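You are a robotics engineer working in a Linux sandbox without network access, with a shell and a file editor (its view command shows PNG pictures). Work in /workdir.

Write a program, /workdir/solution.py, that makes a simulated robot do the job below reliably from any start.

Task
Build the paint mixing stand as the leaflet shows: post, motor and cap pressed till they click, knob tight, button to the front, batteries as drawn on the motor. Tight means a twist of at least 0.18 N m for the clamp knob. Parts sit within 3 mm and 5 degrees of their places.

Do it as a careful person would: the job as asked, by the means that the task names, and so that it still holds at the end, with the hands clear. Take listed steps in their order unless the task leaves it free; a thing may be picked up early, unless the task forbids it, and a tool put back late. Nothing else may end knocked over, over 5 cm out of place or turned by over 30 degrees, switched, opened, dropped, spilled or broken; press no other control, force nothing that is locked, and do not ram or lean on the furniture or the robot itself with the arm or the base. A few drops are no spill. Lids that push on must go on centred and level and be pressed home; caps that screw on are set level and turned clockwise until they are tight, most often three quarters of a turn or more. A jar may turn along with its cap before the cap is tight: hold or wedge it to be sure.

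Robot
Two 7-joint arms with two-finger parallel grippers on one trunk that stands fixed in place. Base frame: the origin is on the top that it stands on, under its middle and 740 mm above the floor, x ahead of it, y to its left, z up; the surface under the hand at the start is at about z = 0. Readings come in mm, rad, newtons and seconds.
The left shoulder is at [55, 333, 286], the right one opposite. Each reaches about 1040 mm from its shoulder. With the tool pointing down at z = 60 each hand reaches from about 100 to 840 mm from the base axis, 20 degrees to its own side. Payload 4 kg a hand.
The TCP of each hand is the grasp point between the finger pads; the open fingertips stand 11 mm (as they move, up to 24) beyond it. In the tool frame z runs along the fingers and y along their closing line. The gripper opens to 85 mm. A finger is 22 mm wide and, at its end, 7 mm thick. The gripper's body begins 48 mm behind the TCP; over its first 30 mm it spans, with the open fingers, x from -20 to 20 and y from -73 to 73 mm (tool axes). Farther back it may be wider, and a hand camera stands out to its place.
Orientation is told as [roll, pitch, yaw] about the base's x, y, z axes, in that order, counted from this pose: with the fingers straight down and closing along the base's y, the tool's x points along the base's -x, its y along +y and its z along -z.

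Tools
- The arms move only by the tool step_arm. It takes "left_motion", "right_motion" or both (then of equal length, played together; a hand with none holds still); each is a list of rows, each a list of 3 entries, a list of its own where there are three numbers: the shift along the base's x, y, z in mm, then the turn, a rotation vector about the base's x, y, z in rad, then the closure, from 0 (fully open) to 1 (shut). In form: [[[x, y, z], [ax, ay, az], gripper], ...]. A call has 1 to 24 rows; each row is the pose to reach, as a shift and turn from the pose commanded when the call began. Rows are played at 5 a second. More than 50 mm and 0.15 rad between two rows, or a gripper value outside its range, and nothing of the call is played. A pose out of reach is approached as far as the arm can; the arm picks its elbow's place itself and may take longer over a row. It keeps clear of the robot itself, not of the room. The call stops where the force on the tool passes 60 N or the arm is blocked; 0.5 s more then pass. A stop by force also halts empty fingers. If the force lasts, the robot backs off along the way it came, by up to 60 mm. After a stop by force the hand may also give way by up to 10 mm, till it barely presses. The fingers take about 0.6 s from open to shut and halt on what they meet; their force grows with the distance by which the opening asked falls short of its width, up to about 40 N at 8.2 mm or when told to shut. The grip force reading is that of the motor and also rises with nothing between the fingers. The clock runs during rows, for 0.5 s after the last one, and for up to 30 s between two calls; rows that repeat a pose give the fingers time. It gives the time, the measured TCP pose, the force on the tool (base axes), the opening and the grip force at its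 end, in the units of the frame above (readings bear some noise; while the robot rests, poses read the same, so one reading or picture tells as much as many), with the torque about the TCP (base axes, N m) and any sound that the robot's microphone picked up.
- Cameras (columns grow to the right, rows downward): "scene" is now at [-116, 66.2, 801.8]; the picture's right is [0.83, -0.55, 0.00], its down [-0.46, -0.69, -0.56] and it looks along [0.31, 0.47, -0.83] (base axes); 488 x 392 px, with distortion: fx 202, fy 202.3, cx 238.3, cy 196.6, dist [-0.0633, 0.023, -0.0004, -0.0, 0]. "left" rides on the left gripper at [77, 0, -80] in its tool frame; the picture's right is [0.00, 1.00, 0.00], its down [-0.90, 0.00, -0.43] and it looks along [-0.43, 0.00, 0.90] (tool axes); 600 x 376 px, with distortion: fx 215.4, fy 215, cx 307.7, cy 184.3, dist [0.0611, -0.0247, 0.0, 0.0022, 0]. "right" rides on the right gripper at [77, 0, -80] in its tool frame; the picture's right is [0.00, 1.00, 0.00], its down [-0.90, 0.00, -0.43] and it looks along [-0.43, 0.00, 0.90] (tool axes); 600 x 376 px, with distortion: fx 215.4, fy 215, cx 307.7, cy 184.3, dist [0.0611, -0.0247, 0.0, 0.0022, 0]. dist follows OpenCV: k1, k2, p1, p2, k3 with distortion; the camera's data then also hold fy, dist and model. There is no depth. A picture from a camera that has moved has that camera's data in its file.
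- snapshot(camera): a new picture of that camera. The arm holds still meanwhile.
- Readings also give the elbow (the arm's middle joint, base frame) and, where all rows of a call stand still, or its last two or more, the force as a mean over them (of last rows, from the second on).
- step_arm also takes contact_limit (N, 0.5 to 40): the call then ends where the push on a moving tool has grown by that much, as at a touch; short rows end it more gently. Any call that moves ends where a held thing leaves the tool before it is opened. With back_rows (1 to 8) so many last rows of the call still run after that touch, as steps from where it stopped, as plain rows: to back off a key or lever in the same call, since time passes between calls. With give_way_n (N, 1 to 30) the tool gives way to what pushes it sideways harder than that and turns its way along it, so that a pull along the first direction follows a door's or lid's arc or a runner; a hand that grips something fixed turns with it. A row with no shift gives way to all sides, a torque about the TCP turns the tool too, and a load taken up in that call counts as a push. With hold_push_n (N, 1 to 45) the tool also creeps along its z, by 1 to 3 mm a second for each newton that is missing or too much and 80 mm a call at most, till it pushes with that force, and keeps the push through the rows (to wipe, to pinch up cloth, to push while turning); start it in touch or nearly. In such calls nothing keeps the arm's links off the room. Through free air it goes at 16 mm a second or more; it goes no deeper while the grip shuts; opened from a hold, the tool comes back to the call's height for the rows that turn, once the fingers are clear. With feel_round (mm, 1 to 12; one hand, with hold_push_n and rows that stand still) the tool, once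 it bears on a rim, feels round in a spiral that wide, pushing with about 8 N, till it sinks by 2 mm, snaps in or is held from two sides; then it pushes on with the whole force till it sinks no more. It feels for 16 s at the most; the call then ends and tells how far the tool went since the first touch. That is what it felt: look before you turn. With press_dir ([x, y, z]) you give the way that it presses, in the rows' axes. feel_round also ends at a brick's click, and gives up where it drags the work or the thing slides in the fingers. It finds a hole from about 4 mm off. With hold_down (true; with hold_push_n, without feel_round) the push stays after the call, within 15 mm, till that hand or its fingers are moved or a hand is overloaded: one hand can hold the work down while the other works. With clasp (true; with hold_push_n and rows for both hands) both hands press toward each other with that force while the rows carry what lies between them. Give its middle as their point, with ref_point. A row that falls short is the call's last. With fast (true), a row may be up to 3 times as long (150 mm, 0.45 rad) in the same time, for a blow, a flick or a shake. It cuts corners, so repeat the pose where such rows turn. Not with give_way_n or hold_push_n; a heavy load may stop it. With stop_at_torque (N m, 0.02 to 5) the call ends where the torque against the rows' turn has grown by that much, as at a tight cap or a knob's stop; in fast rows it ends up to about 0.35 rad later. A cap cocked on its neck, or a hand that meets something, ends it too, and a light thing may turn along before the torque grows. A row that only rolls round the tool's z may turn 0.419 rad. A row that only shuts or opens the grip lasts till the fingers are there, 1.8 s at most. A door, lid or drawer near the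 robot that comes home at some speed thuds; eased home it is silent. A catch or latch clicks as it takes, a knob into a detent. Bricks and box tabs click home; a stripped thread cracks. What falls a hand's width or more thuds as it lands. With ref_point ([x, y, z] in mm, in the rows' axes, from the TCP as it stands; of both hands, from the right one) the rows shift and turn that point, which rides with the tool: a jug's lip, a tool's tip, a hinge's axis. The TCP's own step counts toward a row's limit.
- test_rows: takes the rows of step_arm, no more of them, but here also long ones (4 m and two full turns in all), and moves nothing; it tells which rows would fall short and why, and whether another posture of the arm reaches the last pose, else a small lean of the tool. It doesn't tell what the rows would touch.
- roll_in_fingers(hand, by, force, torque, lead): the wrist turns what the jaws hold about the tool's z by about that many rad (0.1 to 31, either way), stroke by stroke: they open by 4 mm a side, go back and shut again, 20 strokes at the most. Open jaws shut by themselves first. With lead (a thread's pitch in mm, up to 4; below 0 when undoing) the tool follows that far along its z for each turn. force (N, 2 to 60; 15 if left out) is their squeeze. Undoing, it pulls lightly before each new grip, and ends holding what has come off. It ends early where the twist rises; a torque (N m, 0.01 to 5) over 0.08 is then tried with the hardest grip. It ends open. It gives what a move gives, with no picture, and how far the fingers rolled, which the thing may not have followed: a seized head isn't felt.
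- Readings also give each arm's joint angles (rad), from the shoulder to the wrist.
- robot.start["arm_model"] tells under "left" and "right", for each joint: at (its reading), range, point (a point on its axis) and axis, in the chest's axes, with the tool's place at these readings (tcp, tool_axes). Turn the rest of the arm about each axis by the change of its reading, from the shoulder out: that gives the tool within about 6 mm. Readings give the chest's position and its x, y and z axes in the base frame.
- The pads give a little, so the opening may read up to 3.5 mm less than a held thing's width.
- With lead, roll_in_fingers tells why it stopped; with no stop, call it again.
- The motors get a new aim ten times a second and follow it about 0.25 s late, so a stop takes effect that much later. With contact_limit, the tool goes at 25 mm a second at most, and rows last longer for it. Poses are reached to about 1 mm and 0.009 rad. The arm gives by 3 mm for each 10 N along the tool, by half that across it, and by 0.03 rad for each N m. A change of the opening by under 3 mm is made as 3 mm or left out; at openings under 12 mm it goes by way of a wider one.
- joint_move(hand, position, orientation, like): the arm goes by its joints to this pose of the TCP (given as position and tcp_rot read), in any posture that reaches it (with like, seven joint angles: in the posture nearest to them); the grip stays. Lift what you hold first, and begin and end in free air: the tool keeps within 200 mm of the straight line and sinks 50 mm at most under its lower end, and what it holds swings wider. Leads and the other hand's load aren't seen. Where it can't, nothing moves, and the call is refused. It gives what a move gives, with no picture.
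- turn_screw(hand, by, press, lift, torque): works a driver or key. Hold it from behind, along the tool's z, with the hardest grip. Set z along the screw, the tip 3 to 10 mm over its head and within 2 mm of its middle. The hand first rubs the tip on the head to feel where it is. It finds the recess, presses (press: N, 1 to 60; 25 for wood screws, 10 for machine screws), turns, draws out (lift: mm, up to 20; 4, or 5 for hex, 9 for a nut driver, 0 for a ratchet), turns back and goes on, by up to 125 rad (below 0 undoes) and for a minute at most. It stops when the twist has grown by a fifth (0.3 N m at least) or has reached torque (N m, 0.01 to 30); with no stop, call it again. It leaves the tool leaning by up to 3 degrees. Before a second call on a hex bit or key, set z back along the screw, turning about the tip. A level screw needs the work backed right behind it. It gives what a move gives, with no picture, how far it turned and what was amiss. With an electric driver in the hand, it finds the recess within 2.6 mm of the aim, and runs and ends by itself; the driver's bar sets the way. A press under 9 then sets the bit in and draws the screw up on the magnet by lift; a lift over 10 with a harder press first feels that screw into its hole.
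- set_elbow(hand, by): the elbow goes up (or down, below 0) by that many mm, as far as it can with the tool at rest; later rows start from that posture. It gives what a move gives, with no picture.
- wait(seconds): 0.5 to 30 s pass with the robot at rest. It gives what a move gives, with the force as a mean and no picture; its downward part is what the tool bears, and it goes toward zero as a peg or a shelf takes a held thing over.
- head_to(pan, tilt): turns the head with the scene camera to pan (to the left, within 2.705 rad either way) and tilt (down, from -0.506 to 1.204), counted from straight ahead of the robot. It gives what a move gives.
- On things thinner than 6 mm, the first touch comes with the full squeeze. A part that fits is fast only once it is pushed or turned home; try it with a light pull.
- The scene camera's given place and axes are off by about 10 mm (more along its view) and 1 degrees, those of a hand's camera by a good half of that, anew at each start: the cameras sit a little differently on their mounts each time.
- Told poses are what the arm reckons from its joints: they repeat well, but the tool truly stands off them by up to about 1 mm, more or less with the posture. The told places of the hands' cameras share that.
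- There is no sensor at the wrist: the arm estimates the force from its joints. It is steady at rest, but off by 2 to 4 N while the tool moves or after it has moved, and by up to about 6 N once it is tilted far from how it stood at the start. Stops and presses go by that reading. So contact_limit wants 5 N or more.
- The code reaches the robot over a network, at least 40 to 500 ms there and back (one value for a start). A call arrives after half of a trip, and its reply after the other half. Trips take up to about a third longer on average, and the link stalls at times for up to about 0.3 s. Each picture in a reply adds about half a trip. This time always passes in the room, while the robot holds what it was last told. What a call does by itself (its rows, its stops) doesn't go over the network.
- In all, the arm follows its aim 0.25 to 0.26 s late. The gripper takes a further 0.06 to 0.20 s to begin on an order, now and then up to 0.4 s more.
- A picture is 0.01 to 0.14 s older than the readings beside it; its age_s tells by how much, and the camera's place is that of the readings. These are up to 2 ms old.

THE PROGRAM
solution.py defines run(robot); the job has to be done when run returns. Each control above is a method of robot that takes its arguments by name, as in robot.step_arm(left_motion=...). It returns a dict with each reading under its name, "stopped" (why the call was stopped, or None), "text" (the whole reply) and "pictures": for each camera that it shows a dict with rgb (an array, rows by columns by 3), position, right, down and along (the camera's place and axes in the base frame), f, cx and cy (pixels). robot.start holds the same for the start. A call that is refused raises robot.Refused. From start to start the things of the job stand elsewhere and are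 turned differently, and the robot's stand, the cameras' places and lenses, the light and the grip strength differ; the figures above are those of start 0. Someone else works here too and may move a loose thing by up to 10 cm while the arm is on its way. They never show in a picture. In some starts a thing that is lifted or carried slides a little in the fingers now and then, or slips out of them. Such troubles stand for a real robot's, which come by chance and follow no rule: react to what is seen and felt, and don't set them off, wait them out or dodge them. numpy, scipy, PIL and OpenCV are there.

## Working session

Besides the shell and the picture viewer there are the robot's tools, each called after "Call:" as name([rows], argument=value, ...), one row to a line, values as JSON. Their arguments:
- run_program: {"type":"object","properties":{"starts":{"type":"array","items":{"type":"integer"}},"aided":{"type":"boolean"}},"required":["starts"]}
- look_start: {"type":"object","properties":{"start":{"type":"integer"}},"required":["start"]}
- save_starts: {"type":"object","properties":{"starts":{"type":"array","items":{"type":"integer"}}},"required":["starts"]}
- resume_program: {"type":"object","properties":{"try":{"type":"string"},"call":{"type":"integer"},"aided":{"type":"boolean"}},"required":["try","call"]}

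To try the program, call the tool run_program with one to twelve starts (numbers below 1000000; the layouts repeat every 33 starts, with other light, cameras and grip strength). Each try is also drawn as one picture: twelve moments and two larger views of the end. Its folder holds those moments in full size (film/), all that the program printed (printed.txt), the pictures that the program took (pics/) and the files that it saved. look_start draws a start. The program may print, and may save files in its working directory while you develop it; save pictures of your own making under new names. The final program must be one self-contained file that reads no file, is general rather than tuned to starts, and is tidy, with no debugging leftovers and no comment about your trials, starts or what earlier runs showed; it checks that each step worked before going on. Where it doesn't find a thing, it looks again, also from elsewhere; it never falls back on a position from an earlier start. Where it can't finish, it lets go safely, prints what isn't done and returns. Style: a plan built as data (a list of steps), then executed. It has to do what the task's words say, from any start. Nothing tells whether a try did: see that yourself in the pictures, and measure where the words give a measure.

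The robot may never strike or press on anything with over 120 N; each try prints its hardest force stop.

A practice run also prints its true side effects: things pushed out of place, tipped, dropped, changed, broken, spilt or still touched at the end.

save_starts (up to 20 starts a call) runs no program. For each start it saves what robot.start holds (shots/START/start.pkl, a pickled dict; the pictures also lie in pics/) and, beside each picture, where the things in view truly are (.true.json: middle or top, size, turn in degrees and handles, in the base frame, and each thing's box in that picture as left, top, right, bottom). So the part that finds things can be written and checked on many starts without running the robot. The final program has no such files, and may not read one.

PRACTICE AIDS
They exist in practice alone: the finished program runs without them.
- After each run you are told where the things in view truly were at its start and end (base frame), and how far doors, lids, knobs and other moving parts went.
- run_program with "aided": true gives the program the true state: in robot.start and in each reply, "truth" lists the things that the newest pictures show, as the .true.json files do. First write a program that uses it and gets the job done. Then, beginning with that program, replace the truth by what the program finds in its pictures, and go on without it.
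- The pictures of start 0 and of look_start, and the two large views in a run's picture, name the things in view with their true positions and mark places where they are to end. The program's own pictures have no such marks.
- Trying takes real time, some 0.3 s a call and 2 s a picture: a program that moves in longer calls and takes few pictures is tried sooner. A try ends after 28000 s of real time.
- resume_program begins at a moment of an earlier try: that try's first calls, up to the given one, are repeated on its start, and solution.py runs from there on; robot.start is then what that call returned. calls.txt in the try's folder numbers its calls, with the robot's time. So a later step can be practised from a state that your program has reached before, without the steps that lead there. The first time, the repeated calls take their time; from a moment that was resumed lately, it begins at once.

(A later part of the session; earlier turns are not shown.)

```bash
cd /workdir && ls -la . src dev runs && wc -l src/*.py dev/*.py && cat src/a_geom.py
```

```text
.:
total 60
drwxr-xr-x  8 agent agent  4096 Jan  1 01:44 .
drwxr-xr-x 22 root  root   4096 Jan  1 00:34 ..
drwxr-xr-x  2 agent agent  4096 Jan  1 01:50 dev
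drwxr-xr-x  2 agent agent  4096 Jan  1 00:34 pics
drwxr-xr-x  6 agent agent  4096 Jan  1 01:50 runs
drwxr-xr-x 35 agent agent  4096 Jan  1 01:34 shots
-rw-r--r--  1 agent agent 26091 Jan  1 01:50 solution.py
drwxr-xr-x  2 agent agent  4096 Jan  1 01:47 src
drwxr-xr-x  3 agent agent  4096 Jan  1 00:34 start0

dev:
total 35304
drwxr-xr-x 2 agent agent     4096 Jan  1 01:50 .
drwxr-xr-x 8 agent agent     4096 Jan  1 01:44 ..
-rw-r--r-- 1 agent agent     4866 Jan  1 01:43 ba.py
-rw-r--r-- 1 agent agent 31958812 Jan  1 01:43 ba_004_start1.pkl
-rw-r--r-- 1 agent agent      600 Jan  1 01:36 e1.py
-rw-r--r-- 1 agent agent     1880 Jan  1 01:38 e2.py
-rw-r--r-- 1 agent agent     2557 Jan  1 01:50 e3.py
-rw-r--r-- 1 agent agent     1321 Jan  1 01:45 f1.py
-rw-r--r-- 1 agent agent     2135 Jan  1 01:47 f2.py
-rw-r--r-- 1 agent agent      876 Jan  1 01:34 list.py
-rw-r--r-- 1 agent agent    35974 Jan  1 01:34 list.txt
-rw-r--r-- 1 agent agent  1487436 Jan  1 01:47 m.png
-rw-r--r-- 1 agent agent  2586371 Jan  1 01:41 m2.png
-rw-r--r-- 1 agent agent      738 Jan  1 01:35 mont.py
-rw-r--r-- 1 agent agent     3523 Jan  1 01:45 off.py
-rw-r--r-- 1 agent agent     1206 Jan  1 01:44 ortho.py
-rw-r--r-- 1 agent agent      745 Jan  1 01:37 sh.py
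-rw-r--r-- 1 agent agent      835 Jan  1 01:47 t1.py
-rw-r--r-- 1 agent agent     1934 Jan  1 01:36 xlib.py
-rw-r--r-- 1 agent agent     4470 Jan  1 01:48 xlib2.py

runs:
total 24
drwxr-xr-x 6 agent agent 4096 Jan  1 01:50 .
drwxr-xr-x 8 agent agent 4096 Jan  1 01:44 ..
drwxr-xr-x 4 agent agent 4096 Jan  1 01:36 003_start1
drwxr-xr-x 4 agent agent 4096 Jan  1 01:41 004_start1
drwxr-xr-x 4 agent agent 4096 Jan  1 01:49 005_start1
drwxr-xr-x 4 agent agent 4096 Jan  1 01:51 006_start1

src:
total 36
drwxr-xr-x 2 agent agent 4096 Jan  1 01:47 .
drwxr-xr-x 8 agent agent 4096 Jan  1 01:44 ..
-rw-r--r-- 1 agent agent 6216 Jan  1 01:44 a_geom.py
-rw-r--r-- 1 agent agent 8478 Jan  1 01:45 c_view.py
-rw-r--r-- 1 agent agent 4370 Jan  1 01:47 e_kin.py
  168 src/a_geom.py
  157 src/c_view.py
   78 src/e_kin.py
  100 dev/ba.py
   16 dev/e1.py
   39 dev/e2.py
   45 dev/e3.py
   20 dev/f1.py
   25 dev/f2.py
   15 dev/list.py
   13 dev/mont.py
   57 dev/off.py
   20 dev/ortho.py
   16 dev/sh.py
   11 dev/t1.py
   36 dev/xlib.py
   51 dev/xlib2.py
  867 total
import itertools
import math
from dataclasses import dataclass

import cv2
import numpy as np
from scipy import ndimage
from scipy.spatial.transform import Rotation

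# ----------------------------------------------------------------------------
# Poses: 4 x 4 matrices, millimetres
# ----------------------------------------------------------------------------

X, Y, Z = np.eye(3)
TOOL_DOWN = np.diag([-1.0, 1.0, -1.0])


def unit(v):
    return v / np.maximum(np.linalg.norm(v, axis=-1, keepdims=True), 1e-12)


def pose(position=(0, 0, 0), axes=None):
    T = np.eye(4)
    T[:3, 3] = position
    if axes is not None:
        T[:3, :3] = axes
    return T


def shift(x=0.0, y=0.0, z=0.0):
    return pose((x, y, z))


def turn(axis, degrees):
    return pose(axes=cv2.Rodrigues(np.asarray(axis, float) * math.radians(degrees))[0])


def nudge(v):
    """The pose of a shift v[:3] and a rotation vector v[3:]."""
    return pose(v[:3], cv2.Rodrigues(np.asarray(v[3:], float))[0])


def inverse(T):
    return pose(-T[:3, :3].T @ T[:3, 3], T[:3, :3].T)


def apply(T, points):
    return np.asarray(points, float) @ T[:3, :3].T + T[:3, 3]


def rotation_between(A, B):
    """The rotation vector, in base axes, that turns pose A into pose B."""
    return Rotation.from_matrix(B[:3, :3] @ A[:3, :3].T).as_rotvec()


def gap(A, B):
    """How far two poses are apart: (mm, degrees)."""
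    return (float(np.linalg.norm(A[:3, 3] - B[:3, 3])),
            math.degrees(np.linalg.norm(rotation_between(A, B))))


def blend(A, B, t):
    return pose(A[:3, 3] + t * (B[:3, 3] - A[:3, 3]),
                cv2.Rodrigues(rotation_between(A, B) * t)[0] @ A[:3, :3])


def heading(T):
    return math.degrees(math.atan2(T[1, 0], T[0, 0]))


def lean(T):
    """Degrees between a pose's z axis and the vertical."""
    return math.degrees(math.acos(np.clip(T[2, 2], -1, 1)))


# ----------------------------------------------------------------------------
# Shapes: solids lofted through rings of points
# ----------------------------------------------------------------------------

def rectangle(sx, sy, z, x=0.0, y=0.0):
    return np.array([[x + a * sx / 2, y + b * sy / 2, z] for a, b in ((1, -1), (1, 1), (-1, 1), (-1, -1))])


def circle(diameter, z, x=0.0, y=0.0, sides=24):
    a = np.arange(sides) * 2 * math.pi / sides
    r = diameter / 2 * (2 / (1 + math.cos(math.pi / sides)) if sides > 8 else 1)
    return np.c_[x + r * np.cos(a), y + r * np.sin(a), np.full(sides, float(z))]


class Shape:
    """Triangles with colours (to tell what hides what) and edges (to be matched to pictures)."""

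    def __init__(self):
        self.triangles = np.zeros((0, 3, 3))
        self.colours = []
        self.ends = np.zeros((0, 2, 3))
        self.normals = np.zeros((0, 2, 3))
        self.sharp = np.zeros(0, bool)

    def add_edge(self, a, b, n1, n2, sharp):
        self.ends = np.concatenate([self.ends, [[a, b]]])
        self.normals = np.concatenate([self.normals, [[n1, n2]]])
        self.sharp = np.append(self.sharp, sharp)

    def add_face(self, corners, colour):
        fan = [[corners[0], corners[k], corners[k + 1]] for k in range(1, len(corners) - 1)]
        self.triangles = np.concatenate([self.triangles, fan])
        self.colours += [colour] * len(fan)

    def loft(self, rings, colour, bottom=True, top=True, plain=()):
        """Joins rings that run anticlockwise, outside first from the bottom up.

        The colour is one name or one for each band. Rings listed in plain carry no edges."""
        n, bands = len(rings[0]), len(rings) - 1
        colours = [colour] * bands if isinstance(colour, str) else colour
        normals = []
        for low, high, paint in zip(rings, rings[1:], colours):
            low2, high2 = np.roll(low, -1, 0), np.roll(high, -1, 0)
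            normals.append(unit(np.cross(high2 - low, high - low2)))
            for k in range(n):
                self.add_face([low[k], low2[k], high2[k], high[k]], paint)
                before, after = normals[-1][k - 1], normals[-1][k]
                if abs(high[k][2] - low[k][2]) > 1e-6:
                    self.add_edge(low[k], high[k], before, after, before @ after < 0.8)
        if bottom:
            self.add_face(rings[0][::-1], colours[0])
        if top:
            self.add_face(rings[-1], colours[-1])
        sides = [np.tile(-Z if bottom else Z, (n, 1))] + normals + [np.tile(Z, (n, 1))]
        paints = [colours[0]] + list(colours) + [colours[-1]]
        for j, ring in enumerate(rings):
            if j not in plain:
                for k in range(n):
                    n1, n2 = sides[j][k], sides[j + 1][k]
                    self.add_edge(ring[k], ring[(k + 1) % n], n1, n2, n1 @ n2 < 0.8 or paints[j] != paints[j + 1])
        return self

    def outline(self, ring, normal):
        """An edge drawn on a face: the rim of a hole or of a mark."""
        for a, b in zip(ring, np.roll(ring, -1, 0)):
            self.add_edge(a, b, normal, normal, True)
        return self

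    def join(self, other, T=np.eye(4)):
        self.triangles = np.concatenate([self.triangles, apply(T, other.triangles)])
        self.colours = self.colours + other.colours
        self.ends = np.concatenate([self.ends, apply(T, other.ends)])
        self.normals = np.concatenate([self.normals, other.normals @ T[:3, :3].T])
        self.sharp = np.concatenate([self.sharp, other.sharp])
        return self


def hidden(eye, points, triangles, margin=0.6):
    """Which points have one of the triangles between them and the eye."""
    if len(triangles) == 0 or len(points) == 0:
        return np.zeros(len(points), bool)
    corners = triangles - eye
    normal = np.cross(corners[:, 1] - corners[:, 0], corners[:, 2] - corners[:, 0])
    depth = np.einsum('ij,ij->i', normal, corners[:, 0])
    facing = depth < -1e-9
    corners, normal, depth = corners[facing], normal[facing], depth[facing]
    rays = points - eye
    reach = np.linalg.norm(rays, axis=1, keepdims=True)
    rays = rays / reach
    inside = (rays @ normal.T) * (reach - margin) < depth
    for k in range(3):
        inside &= rays @ unit(np.cross(corners[:, k], corners[:, (k + 1) % 3])).T < 1e-7
    return inside.any(axis=1)
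```

```bash
cd /workdir && cat src/c_view.py src/e_kin.py
```

```text
# ----------------------------------------------------------------------------
# Pictures, and fitting shapes to their edges
# ----------------------------------------------------------------------------

CAMERA_MOUNT = pose((77, 0, -80), np.array(
    [[0, -math.cos(0.445), -math.sin(0.445)], [1, 0, 0], [0, -math.sin(0.445), math.cos(0.445)]]))


class View:
    """One picture with its lens, and the camera's pose in the base frame."""

    def __init__(self, picture, camera, hand=None, tool=None, opening=None):
        self.rgb = np.asarray(picture['rgb'], np.float32)
        self.smooth = cv2.GaussianBlur(self.rgb, (0, 0), 0.6)
        self.focal = np.array([picture['f'], picture.get('fy', picture['f'])], float)
        self.centre = np.array([picture['cx'], picture['cy']], float)
        self.dist = np.array(picture.get('dist', np.zeros(5)), float)
        self.camera, self.hand, self.tool, self.opening = camera, hand, tool, opening
        self.blocked = np.zeros(self.rgb.shape[:2], bool)

    def pixels(self, local):
        """Pixels of points given in the camera's own frame."""
        depth = np.maximum(local[..., 2], 1.0)
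        x, y = np.clip(local[..., 0] / depth, -2, 2), np.clip(local[..., 1] / depth, -2, 2)
        r = np.minimum(x * x + y * y, 3.2)
        k1, k2, p1, p2, k3 = self.dist
        gain = 1 + r * (k1 + r * (k2 + r * k3))
        u = x * gain + 2 * p1 * x * y + p2 * (r + 2 * x * x)
        v = y * gain + p1 * (r + 2 * y * y) + 2 * p2 * x * y
        return np.stack([u, v], -1) * self.focal + self.centre

    def project(self, points):
        """Pixels of base-frame points, and whether each lies in the clear part of the picture."""
        local = apply(inverse(self.camera), points)
        uv = self.pixels(local)
        height, width = self.blocked.shape
        u, v = np.rint(uv[..., 0]).astype(int), np.rint(uv[..., 1]).astype(int)
        seen = (local[..., 2] > 15) & (u > 2) & (u < width - 3) & (v > 2) & (v < height - 3)
        seen &= ~self.blocked[np.clip(v, 0, height - 1), np.clip(u, 0, width - 1)]
        return uv, seen

    def sample(self, image, uv):
        flat = np.asarray(uv, np.float32).reshape(-1, 2)
        padded = np.pad(flat, ((0, -len(flat) % 512), (0, 0))).reshape(-1, 512, 2)
        values = cv2.remap(image, padded, None, cv2.INTER_LINEAR, borderMode=cv2.BORDER_REPLICATE)
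        return values.reshape((-1,) + image.shape[2:])[:len(flat)].reshape(uv.shape[:-1] + image.shape[2:])


@dataclass
class Marks:
    """Points on the visible edges of a shape, each with the picture's edges found across it."""
    edge: np.ndarray
    along: np.ndarray
    points: np.ndarray
    normal: np.ndarray
    found: np.ndarray
    strength: np.ndarray
    weight: np.ndarray


def mark_edges(view, shape, T, reach, screens=None, spacing=5.0):
    """Looks for picture edges within reach pixels of the shape's edges at pose T."""
    to_camera = inverse(view.camera) @ T
    eye = inverse(to_camera)[:3, 3]
    facing = np.einsum('ekj,ej->ek', shape.normals, eye - shape.ends.mean(1)) > 0
    shown = np.flatnonzero(np.where(shape.sharp, facing.any(1), facing[:, 0] != facing[:, 1]))
    ends = view.pixels(apply(to_camera, shape.ends[shown]))
    length = np.minimum(np.linalg.norm(ends[:, 1] - ends[:, 0], axis=1), 400)
    count = np.where(length > 1.2, np.maximum(1, np.rint(length / spacing)), 0).astype(int)
    edge = np.repeat(shown, count)
    along = (np.arange(len(edge)) - np.repeat(np.cumsum(count) - count, count) + 0.5) / np.repeat(count, count)
    span = np.repeat(length / np.maximum(count, 1), count)
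    direction = shape.ends[edge, 1] - shape.ends[edge, 0]
    points = shape.ends[edge, 0] + along[:, None] * direction
    uv, keep = view.project(apply(T, points))
    keep[keep] = ~hidden(eye, points[keep], shape.triangles)
    if screens is not None:
        keep[keep] = ~hidden(view.camera[:3, 3], apply(T, points[keep]), screens, margin=1.5)
    if not keep.any():
        return None
    edge, along, points, uv, span, direction = (a[keep] for a in (edge, along, points, uv, span, direction))
    tangent = unit(view.pixels(apply(to_camera, points + 0.1 * unit(direction))) - uv)
    normal = tangent[:, ::-1] * [1, -1]

    offsets = np.arange(-math.ceil(reach) - 1.5, math.ceil(reach) + 1.6, 0.5)
    sideways = np.linspace(-0.4, 0.4, 5)[None, :, None] * span[:, None, None] * tangent[:, None]
    grid = uv[:, None, None] + sideways[:, :, None] + offsets[None, None, :, None] * normal[:, None, None]
    profile = view.sample(view.smooth, grid).mean(1)
    slope = np.linalg.norm(profile[:, 2:] - profile[:, :-2], axis=2)
    left, middle, right = slope[:, :-2], slope[:, 1:-1], slope[:, 2:]
    peak = np.where((middle >= left) & (middle > right), middle, 0)
    place = offsets[2:-2] + 0.25 * (left - right) / np.minimum(left - 2 * middle + right, -1e-6)
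    best = np.argsort(-peak, axis=1)[:, :4]
    found = np.take_along_axis(place, best, 1) + np.einsum('ij,ij->i', uv, normal)[:, None]

    between = uv[None] - uv[:, None]
    across = np.abs(np.einsum('ijk,ik->ij', between, normal))
    crowded = ((np.abs(np.einsum('ijk,ik->ij', between, tangent)) < 0.6 * spacing)
               & (np.abs(tangent @ tangent.T) > 0.9) & (across > 0.7) & (across < 2.6) & (edge[None] != edge[:, None])
               & (np.abs(np.einsum('ijk,ik->ij', between, tangent)) < 3 * across))
    weight = np.minimum(span / spacing, 1.0) * np.where(crowded.any(1), 0.15, 1.0)
    return Marks(edge, along, points, normal, found, np.take_along_axis(peak, best, 1), weight)


def match(marks, uv, spread):
    """For marks now lying at uv: the offset to the likeliest picture edge, and how far to trust it."""
    offset = marks.found - np.einsum('ij,ij->i', uv, marks.normal)[:, None]
    clear = marks.strength ** 2 / (marks.strength ** 2 + 5.0 ** 2)
    likely = clear * (marks.strength + 1e-6) ** 0.3 * np.exp(-0.5 * (offset / spread) ** 2)
    pick = np.argmax(likely, axis=1)[:, None]
    offset, clear = np.take_along_axis(offset, pick, 1)[:, 0], np.take_along_axis(clear, pick, 1)[:, 0]
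    return offset, clear * np.exp(-0.5 * (offset / spread) ** 2)


@dataclass
class Fit:
    pose: np.ndarray
    support: float
    count: float
    sigma: np.ndarray


def fit(shape, T, views, sigma, reaches=(6, 3, 2), screens=None, pivot=np.zeros(3), prior=None):
    """Moves a shape from pose T till its edges lie on those of the pictures.

    sigma holds the doubt about the pose along and about the shape's own axes (mm, degrees),
    taken at its point pivot; prior is the pose that this doubt is about, T if left out."""
    scale = np.r_[sigma[:3], np.radians(sigma[3:])].astype(float)
    centred, back = shift(*pivot), shift(*-np.asarray(pivot, float))
    origin = (T if prior is None else prior) @ centred
    start = inverse(origin) @ T @ centred
    x = np.r_[start[:3, 3], Rotation.from_matrix(start[:3, :3]).as_rotvec()] / scale
    support = count = 0.0
    information = np.eye(6)
    for reach in reaches:
        T = origin @ nudge(x * scale) @ back
        seen = [(view, mark_edges(view, shape, T, reach, screens)) for view in views]
        seen = [(view, marks) for view, marks in seen if marks is not None]
        if not seen:
            return Fit(T, 0.0, 0.0, np.array(sigma, float))
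        for spread in np.geomspace(0.7 * reach, 0.3 * reach, 4):
            tried = [origin @ nudge(x * scale + d) @ back for d in np.r_[np.zeros((1, 6)), np.eye(6) * 1e-4]]
            information, pull = np.eye(6), -x
            support = count = 0.0
            for view, marks in seen:
                to_camera = inverse(view.camera) @ np.array(tried)
                uv = view.pixels(marks.points @ to_camera[:, :3, :3].transpose(0, 2, 1) + to_camera[:, None, :3, 3])
                offset, trust = match(marks, uv[0], spread)
                slope = np.einsum('kij,ij->ik', uv[1:] - uv[0], marks.normal) / 1e-4 * scale
                weight = marks.weight * trust / max(spread, 0.6) ** 2
                information = information + slope.T @ (slope * weight[:, None])
                pull = pull + slope.T @ (weight * offset)
                support += marks.weight @ match(marks, uv[0], 0.8)[1]
                count += marks.weight.sum()
            x = x + np.linalg.solve(information, pull)
    doubt = np.sqrt(np.diag(np.linalg.inv(information))) * np.array(sigma)
    return Fit(origin @ nudge(x * scale) @ back, support / max(count, 1e-6), count, doubt)
# ----------------------------------------------------------------------------
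# The arms' kinematics
# ----------------------------------------------------------------------------

class Chain:
    """One arm's joints, for many postures at a time."""

    def __init__(self, model, chest):
        self.at = np.array(model['at'], float)
        self.low, self.high = np.array(model['range'], float).T
        self.points = apply(chest, model['point'])
        self.axes = unit(np.array(model['axis'], float)) @ chest[:3, :3].T
        axes = Rotation.from_matrix(np.array(model['tool_axes'], float).T).as_matrix()
        self.tool = chest @ pose(model['tcp'], axes)
        self.cross = np.array([np.cross(np.eye(3), axis) for axis in self.axes])
        self.shoulder = self.points[1]

    def forward(self, q):
        """The tool's poses, and each joint's point and axis."""
        R, t = np.tile(np.eye(3), (len(q), 1, 1)), np.zeros((len(q), 3))
        points, axes = [], []
        for angle, point, axis, K in zip((q - self.at).T, self.points, self.axes, self.cross):
            points.append(R @ point + t)
            axes.append(R @ axis)
            R = R @ (np.eye(3) + np.sin(angle)[:, None, None] * K + (1 - np.cos(angle))[:, None, None] * (K @ K))
            t = points[-1] - R @ point
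        T = np.tile(np.eye(4), (len(q), 1, 1))
        T[:, :3, :3], T[:, :3, 3] = R @ self.tool[:3, :3], R @ self.tool[:3, 3] + t
        return T, np.stack(points, 1), np.stack(axes, 1)

    def solve(self, goals, q, rounds=12, upright=0.0):
        """The postures nearest to q that reach the goals, and whether they do; upright draws the elbow up."""
        q = np.array(q, float)
        for k in range(rounds + 1):
            T, points, axes = self.forward(q)
            twist = Rotation.from_matrix(goals[:, :3, :3] @ T[:, :3, :3].transpose(0, 2, 1)).as_rotvec()
            error = np.c_[(goals[:, :3, 3] - T[:, :3, 3]) / 300, twist]
            size = np.linalg.norm(error, axis=1)
            if k == rounds or (size.max() < 1e-3 and not upright):
                return q, size < 6e-3
            J = np.concatenate([np.cross(axes, T[:, None, :3, 3] - points) / 300, axes], 2).transpose(0, 2, 1)
            back = J.transpose(0, 2, 1) @ np.linalg.inv(J @ J.transpose(0, 2, 1) + 2e-4 * np.eye(6))
            drift = np.zeros_like(q)
            drift[:, 2] = -q[:, 2] * (upright if k < rounds - 3 else 0)
            step = drift + np.einsum('nij,nj->ni', back, error - np.einsum('nij,nj->ni', J, drift))
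            q += step / np.maximum(1, np.abs(step).max(1, keepdims=True) / 0.5)

    def postures(self, goals):
        """Elbow-up postures that reach the goals, and whether they do."""
        wrist = goals[:, :3, 3] - goals[:, :3, 2] * np.linalg.norm(self.tool[:3, 3] - self.points[5]) - self.shoulder
        upper, fore = (np.linalg.norm(self.points[k + 2] - self.points[k]) for k in (1, 3))
        far = np.linalg.norm(wrist, axis=1)
        q = np.zeros((len(goals), 7))
        q[:, 3] = np.arccos(np.clip((far ** 2 - upper ** 2 - fore ** 2) / (2 * upper * fore), -0.99, 0.99))
        q[:, 1] = np.arccos(wrist[:, 2] / far) - np.arctan2(fore * np.sin(q[:, 3]), upper + fore * np.cos(q[:, 3]))
        q[:, 0] = np.arctan2(wrist[:, 1], wrist[:, 0]) * np.sign(self.axes[0][2])
        _, _, axes = self.forward(q)
        forearm = axes[:, 4] * np.sign(self.axes[6] @ self.tool[:3, 2])
        q[:, 5] = np.arccos(np.clip(np.einsum('ij,ij->i', forearm, goals[:, :3, 2]), -1, 1))
        q[:, 4] = angle_about(axes[:, 4], axes[:, 5], np.cross(forearm, goals[:, :3, 2]))
        T, _, axes = self.forward(q)
        q[:, 6] = angle_about(axes[:, 6], T[:, :3, 0], goals[:, :3, 0])
        q, reached = self.solve(goals, q, rounds=6)
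        q[:, 6] = (q[:, 6] + math.pi) % (2 * math.pi) - math.pi
        return q, reached

    def slack(self, q):
        """How far each posture is from its nearest joint stop; the elbow counts as if farther."""
        room = np.minimum(q - self.low, self.high - q)
        return (room * [1, 1, 1, 3, 1, 2, 1]).min(-1)


def angle_about(axis, a, b):
    return np.arctan2(np.einsum('ij,ij->i', axis, np.cross(a, b)), np.einsum('ij,ij->i', a, b))


def tool_pose(position, yaw=0.0, pitch=0.0, roll=0.0):
    return shift(*position) @ turn(Z, yaw) @ turn(Y, pitch) @ turn(X, roll) @ pose(axes=TOOL_DOWN)
```

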